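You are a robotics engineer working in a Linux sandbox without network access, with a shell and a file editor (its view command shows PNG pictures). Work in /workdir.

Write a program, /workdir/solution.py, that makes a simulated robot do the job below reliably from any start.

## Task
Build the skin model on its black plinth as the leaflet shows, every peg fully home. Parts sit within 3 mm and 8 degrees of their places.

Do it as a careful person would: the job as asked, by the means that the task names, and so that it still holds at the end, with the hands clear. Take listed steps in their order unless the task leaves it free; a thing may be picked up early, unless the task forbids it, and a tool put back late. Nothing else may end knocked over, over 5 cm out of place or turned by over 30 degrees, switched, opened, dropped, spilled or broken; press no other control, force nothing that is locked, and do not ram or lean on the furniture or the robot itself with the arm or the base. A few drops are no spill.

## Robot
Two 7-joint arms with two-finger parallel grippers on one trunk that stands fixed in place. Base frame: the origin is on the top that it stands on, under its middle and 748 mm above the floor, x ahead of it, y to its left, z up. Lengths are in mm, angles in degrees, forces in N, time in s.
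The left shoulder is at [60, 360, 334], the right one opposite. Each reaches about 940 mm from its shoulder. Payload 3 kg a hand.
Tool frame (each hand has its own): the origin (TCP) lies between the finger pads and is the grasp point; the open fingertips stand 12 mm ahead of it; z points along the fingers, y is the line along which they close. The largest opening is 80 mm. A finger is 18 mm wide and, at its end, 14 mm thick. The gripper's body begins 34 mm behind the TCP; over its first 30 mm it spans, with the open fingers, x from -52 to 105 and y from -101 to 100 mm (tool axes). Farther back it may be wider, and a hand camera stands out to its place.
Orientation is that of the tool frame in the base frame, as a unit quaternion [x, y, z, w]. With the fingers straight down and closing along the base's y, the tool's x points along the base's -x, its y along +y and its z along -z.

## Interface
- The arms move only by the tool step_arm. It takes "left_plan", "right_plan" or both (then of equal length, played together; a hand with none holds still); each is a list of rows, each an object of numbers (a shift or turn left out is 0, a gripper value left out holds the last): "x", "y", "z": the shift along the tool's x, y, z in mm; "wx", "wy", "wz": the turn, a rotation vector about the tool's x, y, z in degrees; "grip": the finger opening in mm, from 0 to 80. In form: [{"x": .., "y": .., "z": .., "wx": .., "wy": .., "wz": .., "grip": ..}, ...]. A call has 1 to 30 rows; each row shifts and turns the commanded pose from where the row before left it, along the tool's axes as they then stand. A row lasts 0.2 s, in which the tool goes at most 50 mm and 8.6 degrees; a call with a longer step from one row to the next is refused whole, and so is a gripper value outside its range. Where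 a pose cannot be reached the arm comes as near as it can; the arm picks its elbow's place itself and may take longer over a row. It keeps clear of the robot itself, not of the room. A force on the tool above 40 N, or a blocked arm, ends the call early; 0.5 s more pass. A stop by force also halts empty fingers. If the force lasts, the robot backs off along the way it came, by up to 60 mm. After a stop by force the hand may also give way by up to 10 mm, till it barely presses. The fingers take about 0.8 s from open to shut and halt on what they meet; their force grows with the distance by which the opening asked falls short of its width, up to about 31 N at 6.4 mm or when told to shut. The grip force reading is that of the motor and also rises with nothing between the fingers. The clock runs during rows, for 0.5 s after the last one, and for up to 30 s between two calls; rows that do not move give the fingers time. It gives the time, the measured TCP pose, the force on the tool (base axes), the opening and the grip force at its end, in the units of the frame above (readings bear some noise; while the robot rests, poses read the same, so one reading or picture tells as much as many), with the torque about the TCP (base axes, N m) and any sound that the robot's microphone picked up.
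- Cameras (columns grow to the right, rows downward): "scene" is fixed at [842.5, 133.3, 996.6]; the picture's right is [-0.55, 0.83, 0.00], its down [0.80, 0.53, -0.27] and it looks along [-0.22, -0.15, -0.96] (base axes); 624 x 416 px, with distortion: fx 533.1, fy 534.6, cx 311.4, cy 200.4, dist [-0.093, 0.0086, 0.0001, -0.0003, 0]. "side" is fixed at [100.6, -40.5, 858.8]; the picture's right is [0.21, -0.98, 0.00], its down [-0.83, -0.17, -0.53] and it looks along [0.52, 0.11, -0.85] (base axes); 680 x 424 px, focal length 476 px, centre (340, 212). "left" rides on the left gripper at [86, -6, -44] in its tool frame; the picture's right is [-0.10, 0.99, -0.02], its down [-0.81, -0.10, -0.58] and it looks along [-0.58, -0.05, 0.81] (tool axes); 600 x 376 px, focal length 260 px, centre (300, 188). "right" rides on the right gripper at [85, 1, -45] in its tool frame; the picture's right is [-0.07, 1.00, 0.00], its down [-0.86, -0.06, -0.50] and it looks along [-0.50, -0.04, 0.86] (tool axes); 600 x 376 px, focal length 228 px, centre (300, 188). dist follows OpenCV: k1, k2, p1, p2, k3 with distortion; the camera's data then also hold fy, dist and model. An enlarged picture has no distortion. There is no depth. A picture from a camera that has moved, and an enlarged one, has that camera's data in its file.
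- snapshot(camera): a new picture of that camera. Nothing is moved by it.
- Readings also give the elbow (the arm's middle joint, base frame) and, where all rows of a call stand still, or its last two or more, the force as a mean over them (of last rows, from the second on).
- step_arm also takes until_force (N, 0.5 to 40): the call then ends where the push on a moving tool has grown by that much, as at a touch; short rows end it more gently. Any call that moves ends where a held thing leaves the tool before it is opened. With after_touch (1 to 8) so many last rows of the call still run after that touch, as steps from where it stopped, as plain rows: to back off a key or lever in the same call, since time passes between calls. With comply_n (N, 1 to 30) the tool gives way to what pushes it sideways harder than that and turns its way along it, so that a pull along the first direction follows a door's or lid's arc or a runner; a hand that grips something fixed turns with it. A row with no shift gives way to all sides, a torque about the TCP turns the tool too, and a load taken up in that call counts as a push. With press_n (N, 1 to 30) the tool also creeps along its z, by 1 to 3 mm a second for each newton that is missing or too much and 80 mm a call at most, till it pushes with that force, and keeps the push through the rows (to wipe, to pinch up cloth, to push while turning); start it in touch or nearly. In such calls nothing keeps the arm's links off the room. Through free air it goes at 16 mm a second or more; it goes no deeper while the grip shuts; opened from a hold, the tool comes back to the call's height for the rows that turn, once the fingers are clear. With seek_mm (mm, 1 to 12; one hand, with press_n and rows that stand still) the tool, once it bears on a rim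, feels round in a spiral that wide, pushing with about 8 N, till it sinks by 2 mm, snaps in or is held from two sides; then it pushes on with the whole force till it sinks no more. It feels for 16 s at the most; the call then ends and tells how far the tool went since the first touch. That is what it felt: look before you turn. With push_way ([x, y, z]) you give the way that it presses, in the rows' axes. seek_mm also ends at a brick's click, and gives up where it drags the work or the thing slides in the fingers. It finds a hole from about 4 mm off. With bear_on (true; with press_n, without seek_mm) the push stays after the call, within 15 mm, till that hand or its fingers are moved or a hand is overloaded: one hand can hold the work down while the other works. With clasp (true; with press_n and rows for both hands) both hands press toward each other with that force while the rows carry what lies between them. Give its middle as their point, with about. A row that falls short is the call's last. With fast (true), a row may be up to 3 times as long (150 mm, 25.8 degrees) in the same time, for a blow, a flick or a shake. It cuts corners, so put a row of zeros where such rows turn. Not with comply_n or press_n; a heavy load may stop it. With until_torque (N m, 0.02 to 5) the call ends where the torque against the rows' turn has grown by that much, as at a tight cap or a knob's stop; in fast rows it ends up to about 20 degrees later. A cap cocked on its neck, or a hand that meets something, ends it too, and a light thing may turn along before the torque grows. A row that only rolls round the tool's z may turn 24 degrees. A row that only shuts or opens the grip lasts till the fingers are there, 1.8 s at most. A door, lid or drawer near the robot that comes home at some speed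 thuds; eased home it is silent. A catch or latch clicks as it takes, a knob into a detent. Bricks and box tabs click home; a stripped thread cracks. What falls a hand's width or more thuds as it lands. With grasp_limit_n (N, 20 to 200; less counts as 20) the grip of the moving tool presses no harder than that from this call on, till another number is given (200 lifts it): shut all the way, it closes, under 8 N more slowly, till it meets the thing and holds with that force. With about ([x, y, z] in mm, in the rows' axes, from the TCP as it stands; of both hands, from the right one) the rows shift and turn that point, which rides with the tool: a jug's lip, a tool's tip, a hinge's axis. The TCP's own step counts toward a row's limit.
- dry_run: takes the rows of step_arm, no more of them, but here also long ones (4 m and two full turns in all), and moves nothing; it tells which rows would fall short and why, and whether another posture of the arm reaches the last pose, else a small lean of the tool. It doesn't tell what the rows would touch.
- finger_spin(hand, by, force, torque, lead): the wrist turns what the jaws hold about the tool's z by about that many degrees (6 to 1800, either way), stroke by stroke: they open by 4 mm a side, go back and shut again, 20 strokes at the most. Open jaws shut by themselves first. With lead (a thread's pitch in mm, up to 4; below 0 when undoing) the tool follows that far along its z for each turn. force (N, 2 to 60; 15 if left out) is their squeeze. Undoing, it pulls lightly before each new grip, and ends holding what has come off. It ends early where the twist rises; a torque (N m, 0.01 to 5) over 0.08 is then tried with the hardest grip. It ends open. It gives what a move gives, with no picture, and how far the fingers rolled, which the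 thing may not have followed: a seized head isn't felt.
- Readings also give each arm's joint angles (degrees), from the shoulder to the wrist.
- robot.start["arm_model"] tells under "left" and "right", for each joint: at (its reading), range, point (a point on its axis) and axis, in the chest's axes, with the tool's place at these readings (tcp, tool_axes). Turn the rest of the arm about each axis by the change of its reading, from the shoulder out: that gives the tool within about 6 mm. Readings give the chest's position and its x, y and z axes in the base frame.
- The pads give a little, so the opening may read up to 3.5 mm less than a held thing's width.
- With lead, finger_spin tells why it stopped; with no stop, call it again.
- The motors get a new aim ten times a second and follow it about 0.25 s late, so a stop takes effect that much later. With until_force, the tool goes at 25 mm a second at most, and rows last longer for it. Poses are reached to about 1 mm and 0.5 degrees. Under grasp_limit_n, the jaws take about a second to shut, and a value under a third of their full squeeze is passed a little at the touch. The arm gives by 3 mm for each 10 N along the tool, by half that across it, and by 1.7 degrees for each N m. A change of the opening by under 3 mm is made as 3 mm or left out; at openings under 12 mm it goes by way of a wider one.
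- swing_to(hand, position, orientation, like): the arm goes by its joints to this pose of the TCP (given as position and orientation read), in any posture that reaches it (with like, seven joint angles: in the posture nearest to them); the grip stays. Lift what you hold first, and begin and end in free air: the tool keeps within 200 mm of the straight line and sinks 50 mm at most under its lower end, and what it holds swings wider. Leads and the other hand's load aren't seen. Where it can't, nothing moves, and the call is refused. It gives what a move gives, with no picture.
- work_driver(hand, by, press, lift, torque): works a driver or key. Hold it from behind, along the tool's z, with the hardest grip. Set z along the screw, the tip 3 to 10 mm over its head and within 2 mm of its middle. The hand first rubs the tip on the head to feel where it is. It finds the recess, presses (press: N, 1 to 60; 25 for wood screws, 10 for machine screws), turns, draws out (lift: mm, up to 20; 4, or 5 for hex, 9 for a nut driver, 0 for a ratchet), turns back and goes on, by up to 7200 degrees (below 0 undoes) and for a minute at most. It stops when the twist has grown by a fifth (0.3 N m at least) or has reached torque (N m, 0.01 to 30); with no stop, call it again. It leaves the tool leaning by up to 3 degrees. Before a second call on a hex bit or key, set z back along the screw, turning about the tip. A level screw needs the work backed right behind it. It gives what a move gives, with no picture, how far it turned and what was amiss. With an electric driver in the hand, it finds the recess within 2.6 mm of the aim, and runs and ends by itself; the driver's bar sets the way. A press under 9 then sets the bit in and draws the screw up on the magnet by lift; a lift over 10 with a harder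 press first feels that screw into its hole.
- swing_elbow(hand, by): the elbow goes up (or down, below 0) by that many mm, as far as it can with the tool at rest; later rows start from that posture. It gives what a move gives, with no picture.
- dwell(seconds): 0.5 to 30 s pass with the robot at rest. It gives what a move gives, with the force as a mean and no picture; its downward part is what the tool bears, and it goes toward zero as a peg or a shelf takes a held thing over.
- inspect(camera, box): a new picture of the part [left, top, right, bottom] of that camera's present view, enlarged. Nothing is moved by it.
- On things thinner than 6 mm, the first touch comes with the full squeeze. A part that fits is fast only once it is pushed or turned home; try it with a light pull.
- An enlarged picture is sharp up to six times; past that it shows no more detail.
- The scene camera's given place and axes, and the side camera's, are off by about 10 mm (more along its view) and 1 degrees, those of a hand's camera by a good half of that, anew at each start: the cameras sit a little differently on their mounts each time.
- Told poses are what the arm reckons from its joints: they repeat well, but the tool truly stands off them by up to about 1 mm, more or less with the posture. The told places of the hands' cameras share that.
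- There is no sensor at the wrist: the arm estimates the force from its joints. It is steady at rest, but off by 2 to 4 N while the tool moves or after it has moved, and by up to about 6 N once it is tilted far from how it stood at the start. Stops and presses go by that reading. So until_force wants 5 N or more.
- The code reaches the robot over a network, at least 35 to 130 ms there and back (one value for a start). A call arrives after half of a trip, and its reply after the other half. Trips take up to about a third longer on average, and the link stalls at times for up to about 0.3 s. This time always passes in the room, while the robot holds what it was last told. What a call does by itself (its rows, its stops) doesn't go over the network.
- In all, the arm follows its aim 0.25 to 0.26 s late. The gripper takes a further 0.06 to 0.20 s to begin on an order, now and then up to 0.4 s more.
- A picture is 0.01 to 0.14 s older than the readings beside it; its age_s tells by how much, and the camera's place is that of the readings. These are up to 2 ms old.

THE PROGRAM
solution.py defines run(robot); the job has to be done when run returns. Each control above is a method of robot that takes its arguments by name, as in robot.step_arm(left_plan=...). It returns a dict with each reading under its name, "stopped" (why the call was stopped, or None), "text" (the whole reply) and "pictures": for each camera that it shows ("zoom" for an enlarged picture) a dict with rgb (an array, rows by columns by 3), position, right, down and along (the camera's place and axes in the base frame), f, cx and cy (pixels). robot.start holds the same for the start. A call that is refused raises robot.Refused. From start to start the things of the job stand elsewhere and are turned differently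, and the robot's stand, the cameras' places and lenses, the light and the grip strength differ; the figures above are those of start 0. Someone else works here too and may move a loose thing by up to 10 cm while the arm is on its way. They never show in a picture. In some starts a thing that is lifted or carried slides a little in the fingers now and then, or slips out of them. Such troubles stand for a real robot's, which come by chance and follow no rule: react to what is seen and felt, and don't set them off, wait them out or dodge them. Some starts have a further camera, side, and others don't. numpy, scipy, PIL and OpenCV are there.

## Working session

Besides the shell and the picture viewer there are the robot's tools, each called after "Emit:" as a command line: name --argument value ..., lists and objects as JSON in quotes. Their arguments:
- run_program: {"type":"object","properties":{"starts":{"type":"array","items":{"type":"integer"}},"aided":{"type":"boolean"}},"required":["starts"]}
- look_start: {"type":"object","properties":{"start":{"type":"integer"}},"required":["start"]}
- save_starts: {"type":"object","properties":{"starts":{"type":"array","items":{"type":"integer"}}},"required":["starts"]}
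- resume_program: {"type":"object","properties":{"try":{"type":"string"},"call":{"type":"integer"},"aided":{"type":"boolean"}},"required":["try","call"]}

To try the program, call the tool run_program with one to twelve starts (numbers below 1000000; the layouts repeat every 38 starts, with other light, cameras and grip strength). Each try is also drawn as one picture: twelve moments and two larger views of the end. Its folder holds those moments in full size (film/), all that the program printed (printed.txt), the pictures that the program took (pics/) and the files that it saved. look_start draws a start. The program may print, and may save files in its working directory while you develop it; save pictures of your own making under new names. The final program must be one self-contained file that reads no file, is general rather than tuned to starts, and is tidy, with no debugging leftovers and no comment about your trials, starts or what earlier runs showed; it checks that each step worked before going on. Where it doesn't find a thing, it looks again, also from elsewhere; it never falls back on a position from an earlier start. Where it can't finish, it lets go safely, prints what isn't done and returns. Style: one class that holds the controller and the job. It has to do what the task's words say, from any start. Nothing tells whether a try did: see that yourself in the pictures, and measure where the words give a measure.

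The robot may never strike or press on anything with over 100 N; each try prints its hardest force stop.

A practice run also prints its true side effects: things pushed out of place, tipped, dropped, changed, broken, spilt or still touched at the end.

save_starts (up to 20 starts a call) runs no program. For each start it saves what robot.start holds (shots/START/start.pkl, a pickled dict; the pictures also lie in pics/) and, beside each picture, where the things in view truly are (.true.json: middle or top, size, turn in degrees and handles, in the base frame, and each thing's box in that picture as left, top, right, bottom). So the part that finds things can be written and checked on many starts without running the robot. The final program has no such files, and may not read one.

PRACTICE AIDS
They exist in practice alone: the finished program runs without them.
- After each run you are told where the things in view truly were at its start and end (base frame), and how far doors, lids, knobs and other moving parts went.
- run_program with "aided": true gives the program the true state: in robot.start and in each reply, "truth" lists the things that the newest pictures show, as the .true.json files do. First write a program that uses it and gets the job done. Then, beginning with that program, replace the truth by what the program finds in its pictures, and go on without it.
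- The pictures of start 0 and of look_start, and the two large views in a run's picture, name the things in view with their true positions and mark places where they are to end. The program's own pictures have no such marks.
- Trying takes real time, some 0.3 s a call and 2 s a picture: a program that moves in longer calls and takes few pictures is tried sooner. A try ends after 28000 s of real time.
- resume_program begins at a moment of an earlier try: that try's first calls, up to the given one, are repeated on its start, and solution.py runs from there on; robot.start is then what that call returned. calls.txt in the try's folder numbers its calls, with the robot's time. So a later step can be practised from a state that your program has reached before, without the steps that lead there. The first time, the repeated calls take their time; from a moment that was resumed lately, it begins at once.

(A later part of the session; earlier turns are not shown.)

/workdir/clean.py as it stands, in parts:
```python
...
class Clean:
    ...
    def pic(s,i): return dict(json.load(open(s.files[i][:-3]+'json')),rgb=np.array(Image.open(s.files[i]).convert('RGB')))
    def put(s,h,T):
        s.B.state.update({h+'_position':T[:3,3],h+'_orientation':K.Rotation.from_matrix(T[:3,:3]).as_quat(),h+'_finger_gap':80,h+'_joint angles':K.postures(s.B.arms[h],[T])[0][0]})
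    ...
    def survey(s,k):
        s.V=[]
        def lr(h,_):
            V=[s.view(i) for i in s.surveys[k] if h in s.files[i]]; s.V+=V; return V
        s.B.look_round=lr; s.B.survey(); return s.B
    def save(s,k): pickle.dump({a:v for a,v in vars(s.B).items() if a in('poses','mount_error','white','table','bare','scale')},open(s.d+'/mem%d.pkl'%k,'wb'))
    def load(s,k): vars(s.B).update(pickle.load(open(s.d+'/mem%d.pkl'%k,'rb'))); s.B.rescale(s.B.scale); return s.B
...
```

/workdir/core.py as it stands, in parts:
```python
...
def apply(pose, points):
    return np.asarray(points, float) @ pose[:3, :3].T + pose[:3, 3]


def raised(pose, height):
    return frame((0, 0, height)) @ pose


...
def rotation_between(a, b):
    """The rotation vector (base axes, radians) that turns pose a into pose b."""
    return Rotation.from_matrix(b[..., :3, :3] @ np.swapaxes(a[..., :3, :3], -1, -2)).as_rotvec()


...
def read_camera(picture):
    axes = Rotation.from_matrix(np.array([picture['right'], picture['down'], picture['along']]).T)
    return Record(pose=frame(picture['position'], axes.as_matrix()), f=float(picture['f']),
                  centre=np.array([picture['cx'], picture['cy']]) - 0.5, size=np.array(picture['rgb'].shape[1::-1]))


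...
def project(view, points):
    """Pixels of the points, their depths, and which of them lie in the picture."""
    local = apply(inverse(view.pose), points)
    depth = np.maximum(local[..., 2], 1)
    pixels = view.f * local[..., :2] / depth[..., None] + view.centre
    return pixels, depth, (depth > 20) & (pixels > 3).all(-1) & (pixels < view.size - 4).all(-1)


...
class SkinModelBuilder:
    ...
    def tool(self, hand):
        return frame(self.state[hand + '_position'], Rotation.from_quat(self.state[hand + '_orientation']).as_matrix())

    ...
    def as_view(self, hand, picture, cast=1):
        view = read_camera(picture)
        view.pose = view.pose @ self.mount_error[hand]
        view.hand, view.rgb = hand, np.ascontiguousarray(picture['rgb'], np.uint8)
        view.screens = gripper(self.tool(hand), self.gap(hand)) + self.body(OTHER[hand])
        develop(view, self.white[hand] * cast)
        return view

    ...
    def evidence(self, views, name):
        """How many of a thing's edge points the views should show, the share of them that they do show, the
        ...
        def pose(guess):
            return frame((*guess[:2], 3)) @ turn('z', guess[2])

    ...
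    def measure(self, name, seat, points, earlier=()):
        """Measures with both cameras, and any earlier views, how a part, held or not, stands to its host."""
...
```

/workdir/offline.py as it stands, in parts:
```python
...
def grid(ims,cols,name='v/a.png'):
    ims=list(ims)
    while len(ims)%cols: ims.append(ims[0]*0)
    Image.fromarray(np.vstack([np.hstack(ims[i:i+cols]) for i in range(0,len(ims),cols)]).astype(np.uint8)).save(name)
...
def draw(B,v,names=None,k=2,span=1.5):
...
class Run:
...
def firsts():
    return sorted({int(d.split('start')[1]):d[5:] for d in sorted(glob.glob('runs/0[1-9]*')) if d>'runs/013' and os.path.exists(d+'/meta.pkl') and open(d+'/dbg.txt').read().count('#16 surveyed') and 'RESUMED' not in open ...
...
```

View /workdir/v/a.png

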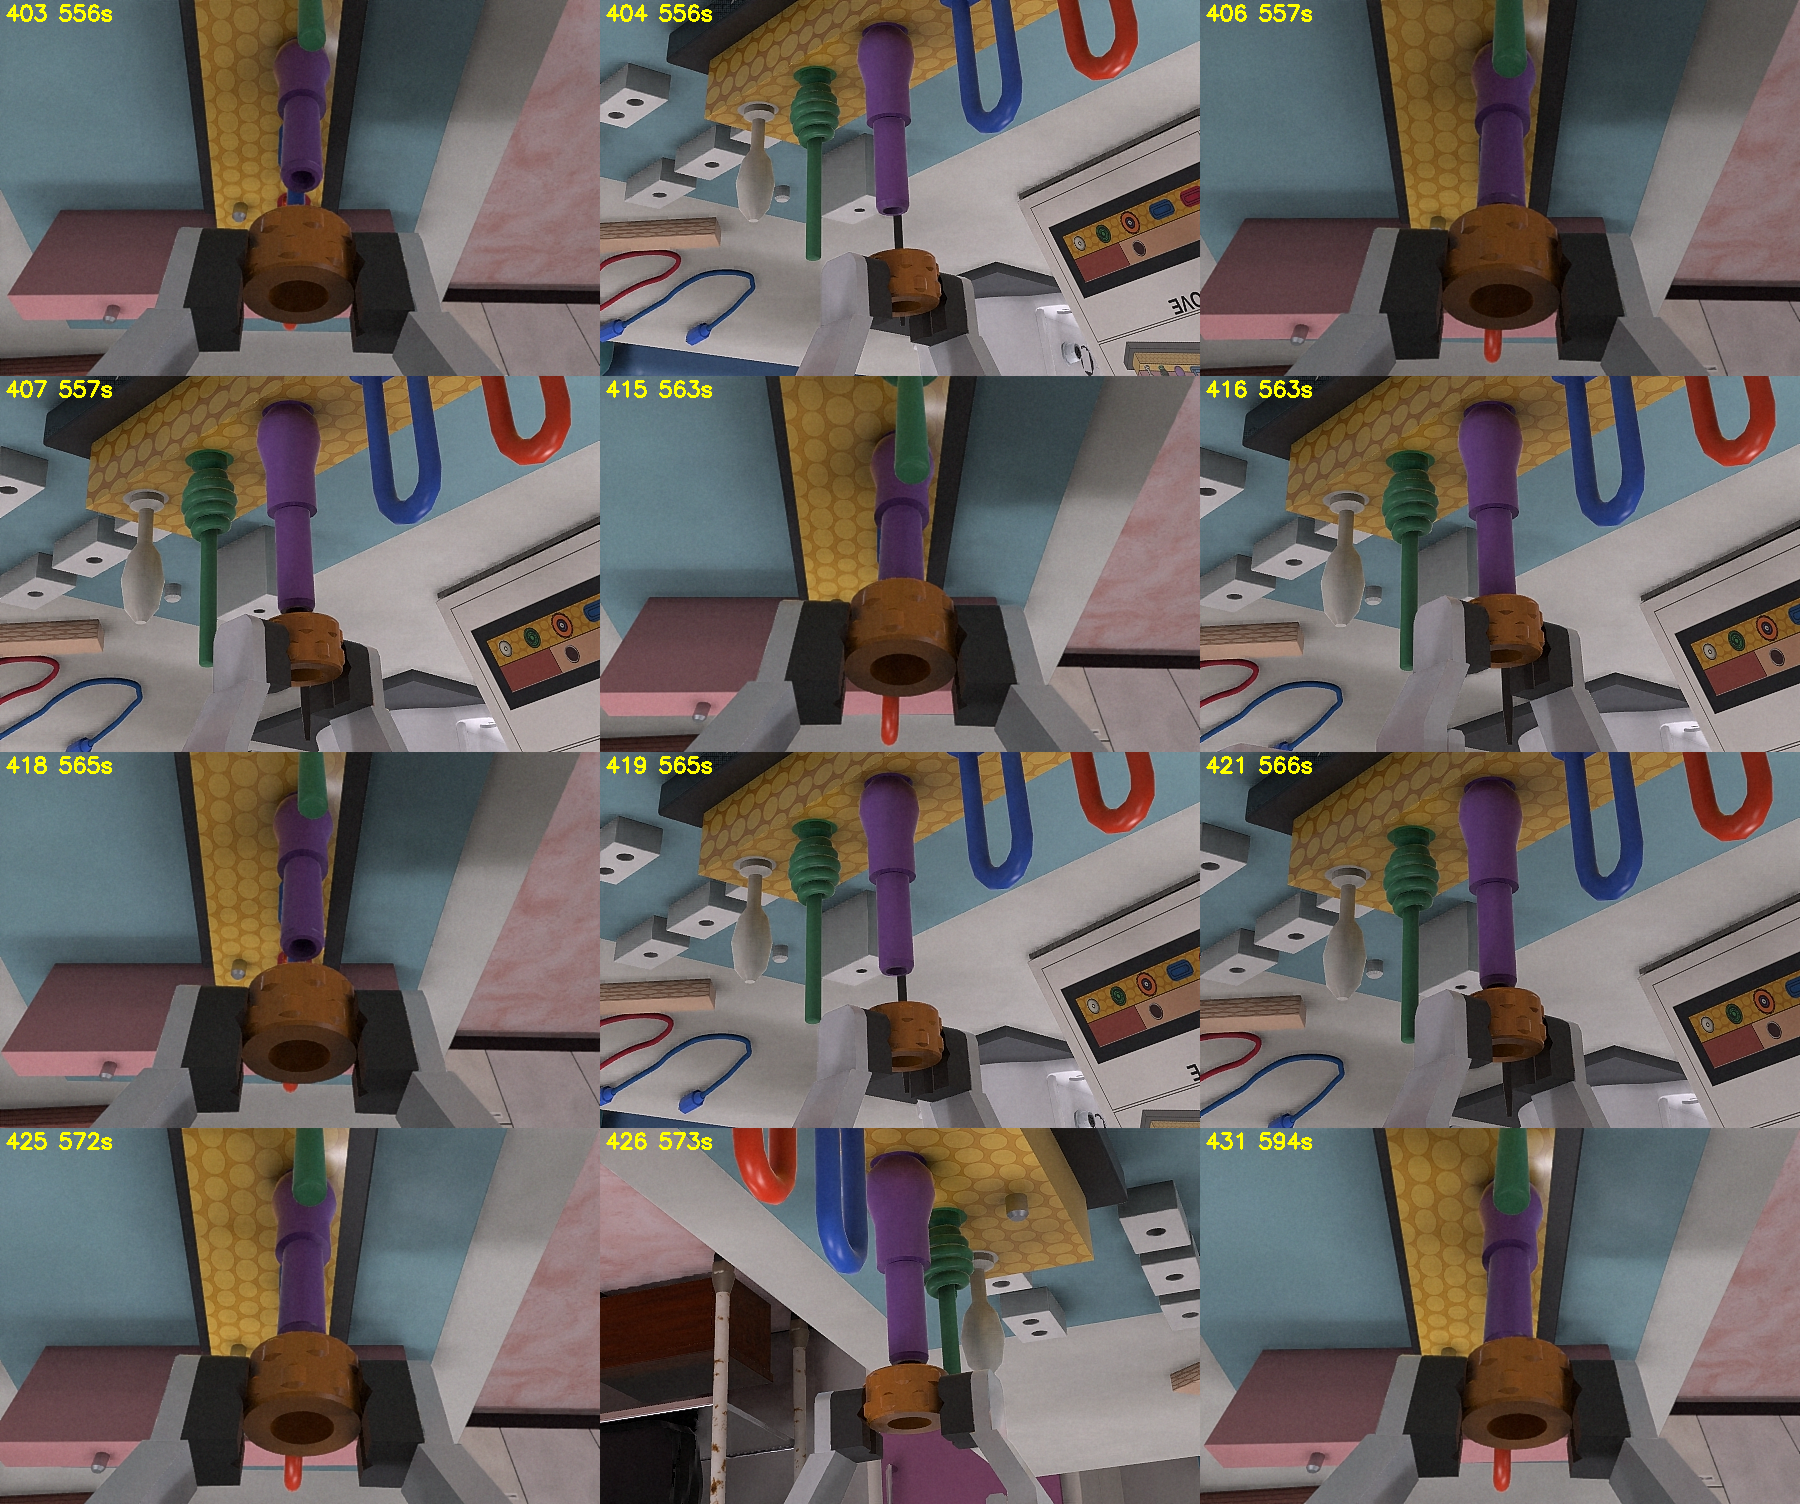

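View /workdir/v/b.png

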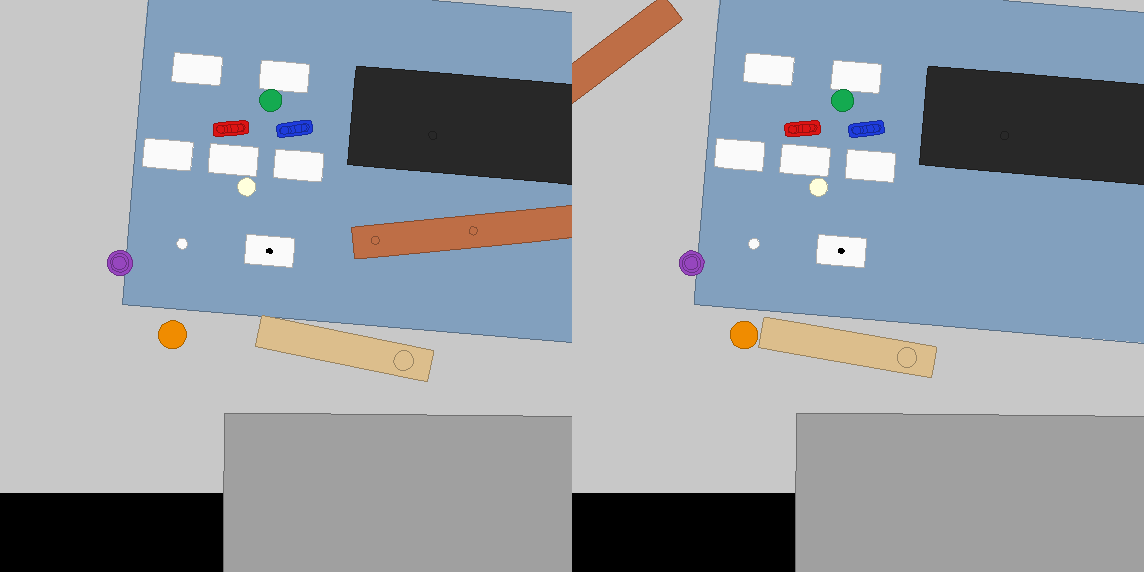

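```bash
cd /workdir; cat > a.py <<'E'
from clean import *
C=Clean('025_start32')
for i in (387,388,403,404,406,407,415,416,425,426,431,432,441,442,452,453): p=C.pic(i); print(i,os.path.basename(C.files[i]),p['position'],p['along'],p['f'],p['cx'],p['cy'])
C.load(0); B=C.survey(1); C.save(1); print(B.scale,B.mount_error)
E
python3 a.py
```

```text
387 424_zoom.png [457.4, 420.4, 300.5] [0.1993, -0.4696, -0.8601] 1347.4 329.8 555.0
388 425_left.png [457.4, 420.4, 300.5] [0.1993, -0.4696, -0.8601] 225.8 300.0 188.0
403 441_zoom.png [560.0, 47.9, 187.8] [0.059, -0.5009, -0.8635] 391.5 308.7 52.7
404 442_zoom.png [822.7, -291.5, 234.4] [-0.5027, 0.498, -0.7066] 925.9 281.7 -270.1
406 444_zoom.png [561.9, 49.4, 174.8] [0.052, -0.5187, -0.8534] 414.2 311.9 43.0
407 445_zoom.png [822.7, -291.5, 234.8] [-0.5023, 0.498, -0.7069] 1036.6 283.7 -302.4
415 453_zoom.png [560.8, 50.1, 168.2] [0.0597, -0.523, -0.8502] 393.0 310.4 48.7
416 454_zoom.png [822.7, -291.7, 234.7] [-0.5023, 0.4981, -0.7068] 1048.0 285.5 -305.8
425 464_zoom.png [561.8, 49.1, 174.6] [0.0511, -0.5175, -0.8542] 413.0 312.8 42.6
426 465_zoom.png [478.9, -382.0, 227.4] [0.216, 0.8415, -0.4952] 1188.9 309.4 -22.9
431 470_zoom.png [563.6, 44.7, 167.2] [0.0645, -0.5262, -0.8479] 385.8 326.5 54.7
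432 471_zoom.png [478.9, -382.1, 227.5] [0.2161, 0.8413, -0.4954] 1188.9 309.4 -22.9
441 481_zoom.png [560.3, 51.7, 168.5] [0.0761, -0.5659, -0.8209] 414.1 311.9 47.7
442 482_zoom.png [769.9, -238.2, 199.4] [-0.6178, 0.6084, -0.4981] 963.3 301.9 15.2
452 492_zoom.png [563.2, 46.8, 160.7] [0.0817, -0.579, -0.8112] 379.4 326.1 60.0
453 493_zoom.png [769.9, -238.2, 199.6] [-0.6177, 0.6084, -0.4982] 969.3 301.9 16.0
0.9701031483479234 {'left': array([[ 1.  , -0.01,  0.01,  2.4 ],
       [ 0.01,  1.  ,  0.  ,  0.77],
       [-0.01, -0.  ,  1.  ,  3.91],
       [ 0.  ,  0.  ,  0.  ,  1.  ]]), 'right': array([[ 1.  , -0.01,  0.  ,  0.74],
       [ 0.01,  1.  , -0.  ,  1.28],
       [-0.  ,  0.  ,  1.  , 20.22],
       [ 0.  ,  0.  ,  0.  ,  1.  ]])}
```

```bash
cd /workdir; cat >> clean.py <<'E'
def pair(C,i,gaps=(80,80)):
    P=[C.pic(i),C.pic(i+1)]
    for h,p,g in zip(K.HANDS,P,gaps): C.put(h,K.read_camera(p).pose@K.inverse(C.B.mounts[h])); C.B.state[h+'_finger_gap']=g
    return [C.B.as_view(h,p,C.B.cast[h]) for h,p in zip(K.HANDS,P)]
D=lambda a,b:np.r_[(K.inverse(a)@b)[:3,3],np.degrees(K.rotation_between(K.UPRIGHT,K.inverse(a)@b))].round(1)
E
cat > a.py <<'E'
from clean import *
print([ (s,[round(float(Run(d).marks[0][2]['mount_error'][h][2,3])) for h in K.HANDS]) for s,d in firsts()[::2]])
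C=Clean('025_start32'); B=C.load(1)
for n in list(K.PARTS)[:6]: s=B.seat(n); B.poses[n]=B.poses[s.host]@s.pose
seat=B.seat('oil'); F0=B.poses['follicle']; ims=[]
for i in (403,406,415,425):
    V=pair(C,i,(23.5,80))
    if not B.load: B.load=K.Record(name='oil',hand='left',pose=K.inverse(B.tool('left'))@K.raised(F0@seat.pose,seat.entry+18)); print(B.load.pose.round(2))
    B.poses['oil']=B.tool('left')@B.load.pose; it=iter(V); B.look=lambda *a: next(it); B.measure('oil',seat,None)
    print(i,D(F0@seat.pose,B.poses['oil']),D(F0,B.poses['follicle']),B.evidence(V[:1],'oil'),B.evidence(V[1:],'oil').edges)
    if i in (406,425):
      for v in V:
        im=draw(B,v,['oil','follicle','fat'],k=3); c=(K.project(v,K.apply(F0,(0,0,65)))[0]*3).astype(int); ims.append(cv2.getRectSubPix(im,(420,1000),(float(c[0]),float(c[1]))))
grid(ims,4)
E
python3 a.py
```

```text
[(0, [8, 2]), (2, [-2, -5]), (4, [11, -15]), (6, [0, -8]), (8, [4, -1]), (10, [-8, 0]), (12, [-15, 4]), (14, [18, 10]), (16, [3, -5]), (18, [-3, -4]), (20, [5, -4]), (22, [5, -3]), (25, [5, -5]), (27, [-1, -15]), (44, [-7, 4]), (48, [0, 1]), (53, [-7, -6]), (56, [4, 9]), (62, [17, -11]), (64, [1, 11]), (82, [9, 8]), (88, [-1, -7]), (98, [5, 10]), (114, [5, 8])]
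[[ 1.   -0.    0.02  0.28]
 [-0.   -1.    0.    0.69]
 [ 0.02 -0.   -1.   14.28]
 [ 0.    0.    0.    1.  ]]
403 [-0.9  0.6 46.3 -0.2 -1.1 -0. ] [ 0.3 -0.3 -0.3 -0.2 -0.1  0. ] namespace(count=80, edges=np.float64(0.9046536398555504), colour=np.float64(0.9458732342044281), ends=np.float64(0.9066418409006867)) 0.6058831832398576
406 [-0.8 -0.2 35.1  0.3 -0.3 -0.5] [ 0.4 -0.4 -0.5 -0.3 -0.4  0. ] namespace(count=82, edges=np.float64(0.8849367575706034), colour=np.float64(0.9043497881670107), ends=np.float64(0.8781482526269405)) 0.7149915625724103
415 [-0.2  0.2 28.8  0.5  0.  -0. ] [ 0.5 -0.5 -0.3 -0.5 -0.2  0. ] namespace(count=82, edges=np.float64(0.906174366820955), colour=np.float64(0.8829457382996415), ends=np.float64(0.906552825730081)) 0.7119884360446747
425 [-0.8 -0.3 34.7  0.5 -0.9 -0.5] [ 0.5 -0.4 -0.5 -0.3 -0.8  0. ] namespace(count=79, edges=np.float64(0.8925287875947969), colour=np.float64(0.9579896337684544), ends=np.float64(0.8952905105591507)) 0.6806734874661609
```

View /workdir/v/a.png

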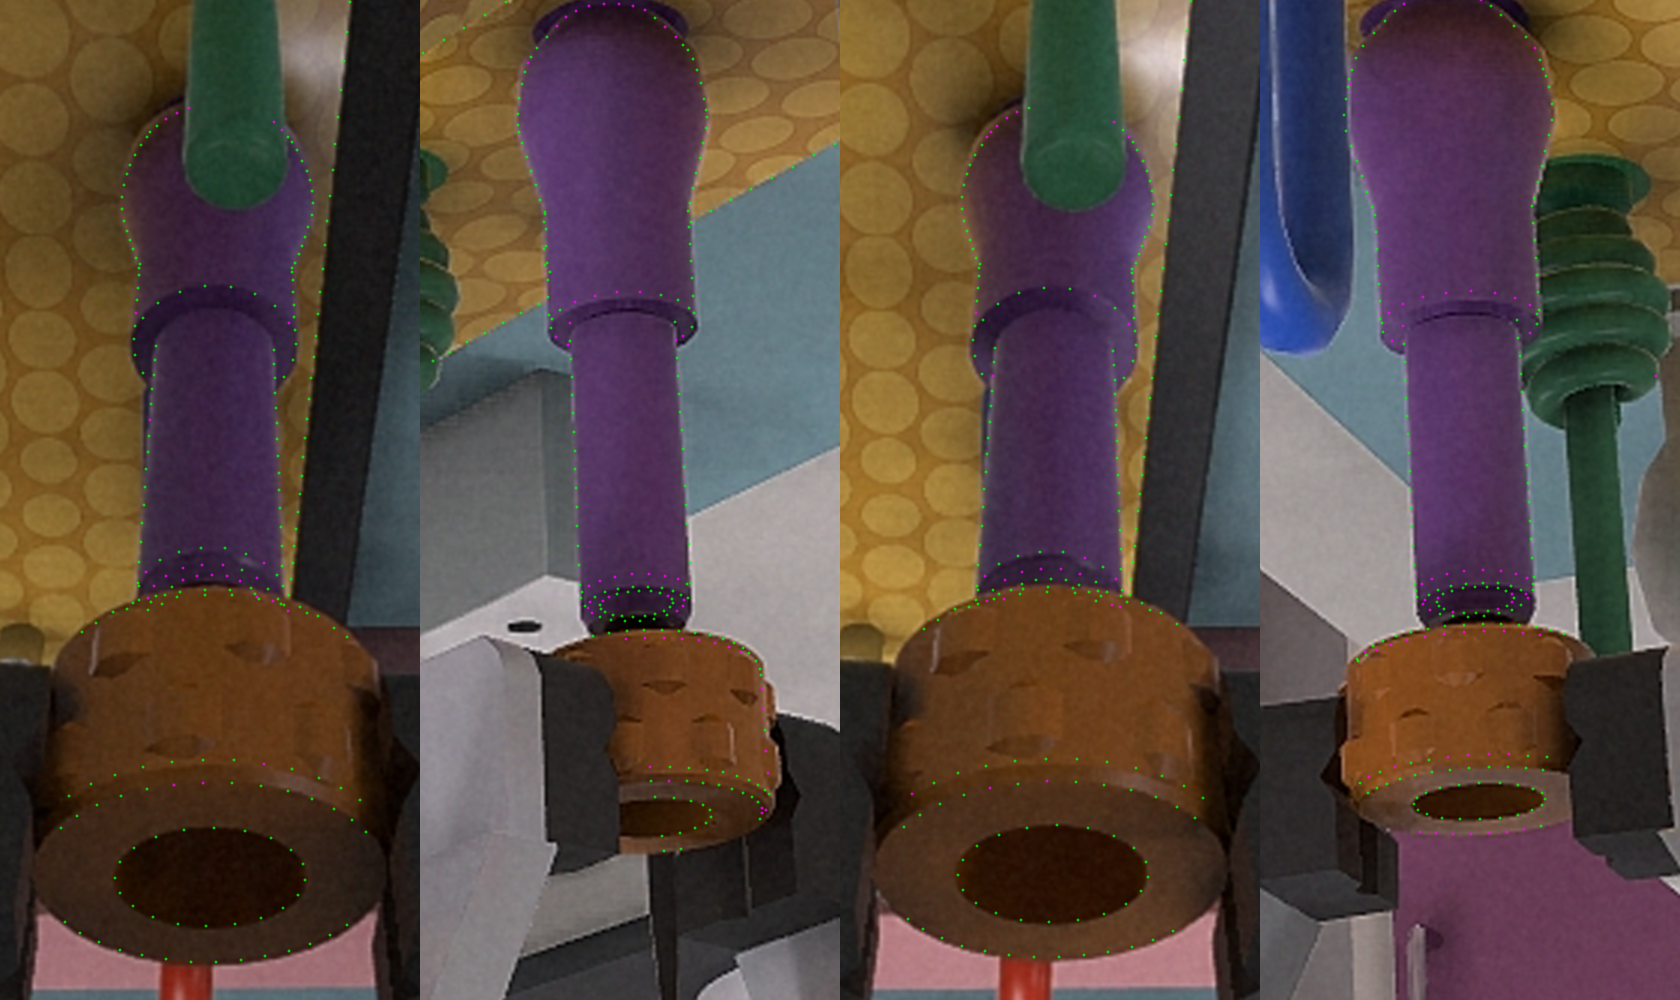

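```bash
cd /workdir; ls; wc -l src/*.py; cat build.sh
```

```text
__pycache__
a.py
ba.py
bench.py
bshow.py
build.sh
clean.py
col.py
core.py
d.sh
debug.py
dev.py
ed.py
mc.py
mkb.py
mont.py
offline.py
par.sh
pics
rect.py
runs
shots
show.py
solution.py
src
start0
t.py
t10.py
t2.py
t3.py
t4.py
t5.py
t6.py
t7.py
t8.py
t9.py
tr.py
v
w
why.py
   237 src/10_geometry.py
    98 src/20_arm.py
   249 src/30_pictures.py
    46 src/35_parts.py
   110 src/40_class.py
   379 src/50_seeing.py
   145 src/60_moving.py
   370 src/70_planning.py
   359 src/80_job.py
  1993 total
#!/bin/bash
cd /workdir && cat src/*.py > core.py && python3 -c "import core" && cat core.py debug.py $1 > solution.py
```

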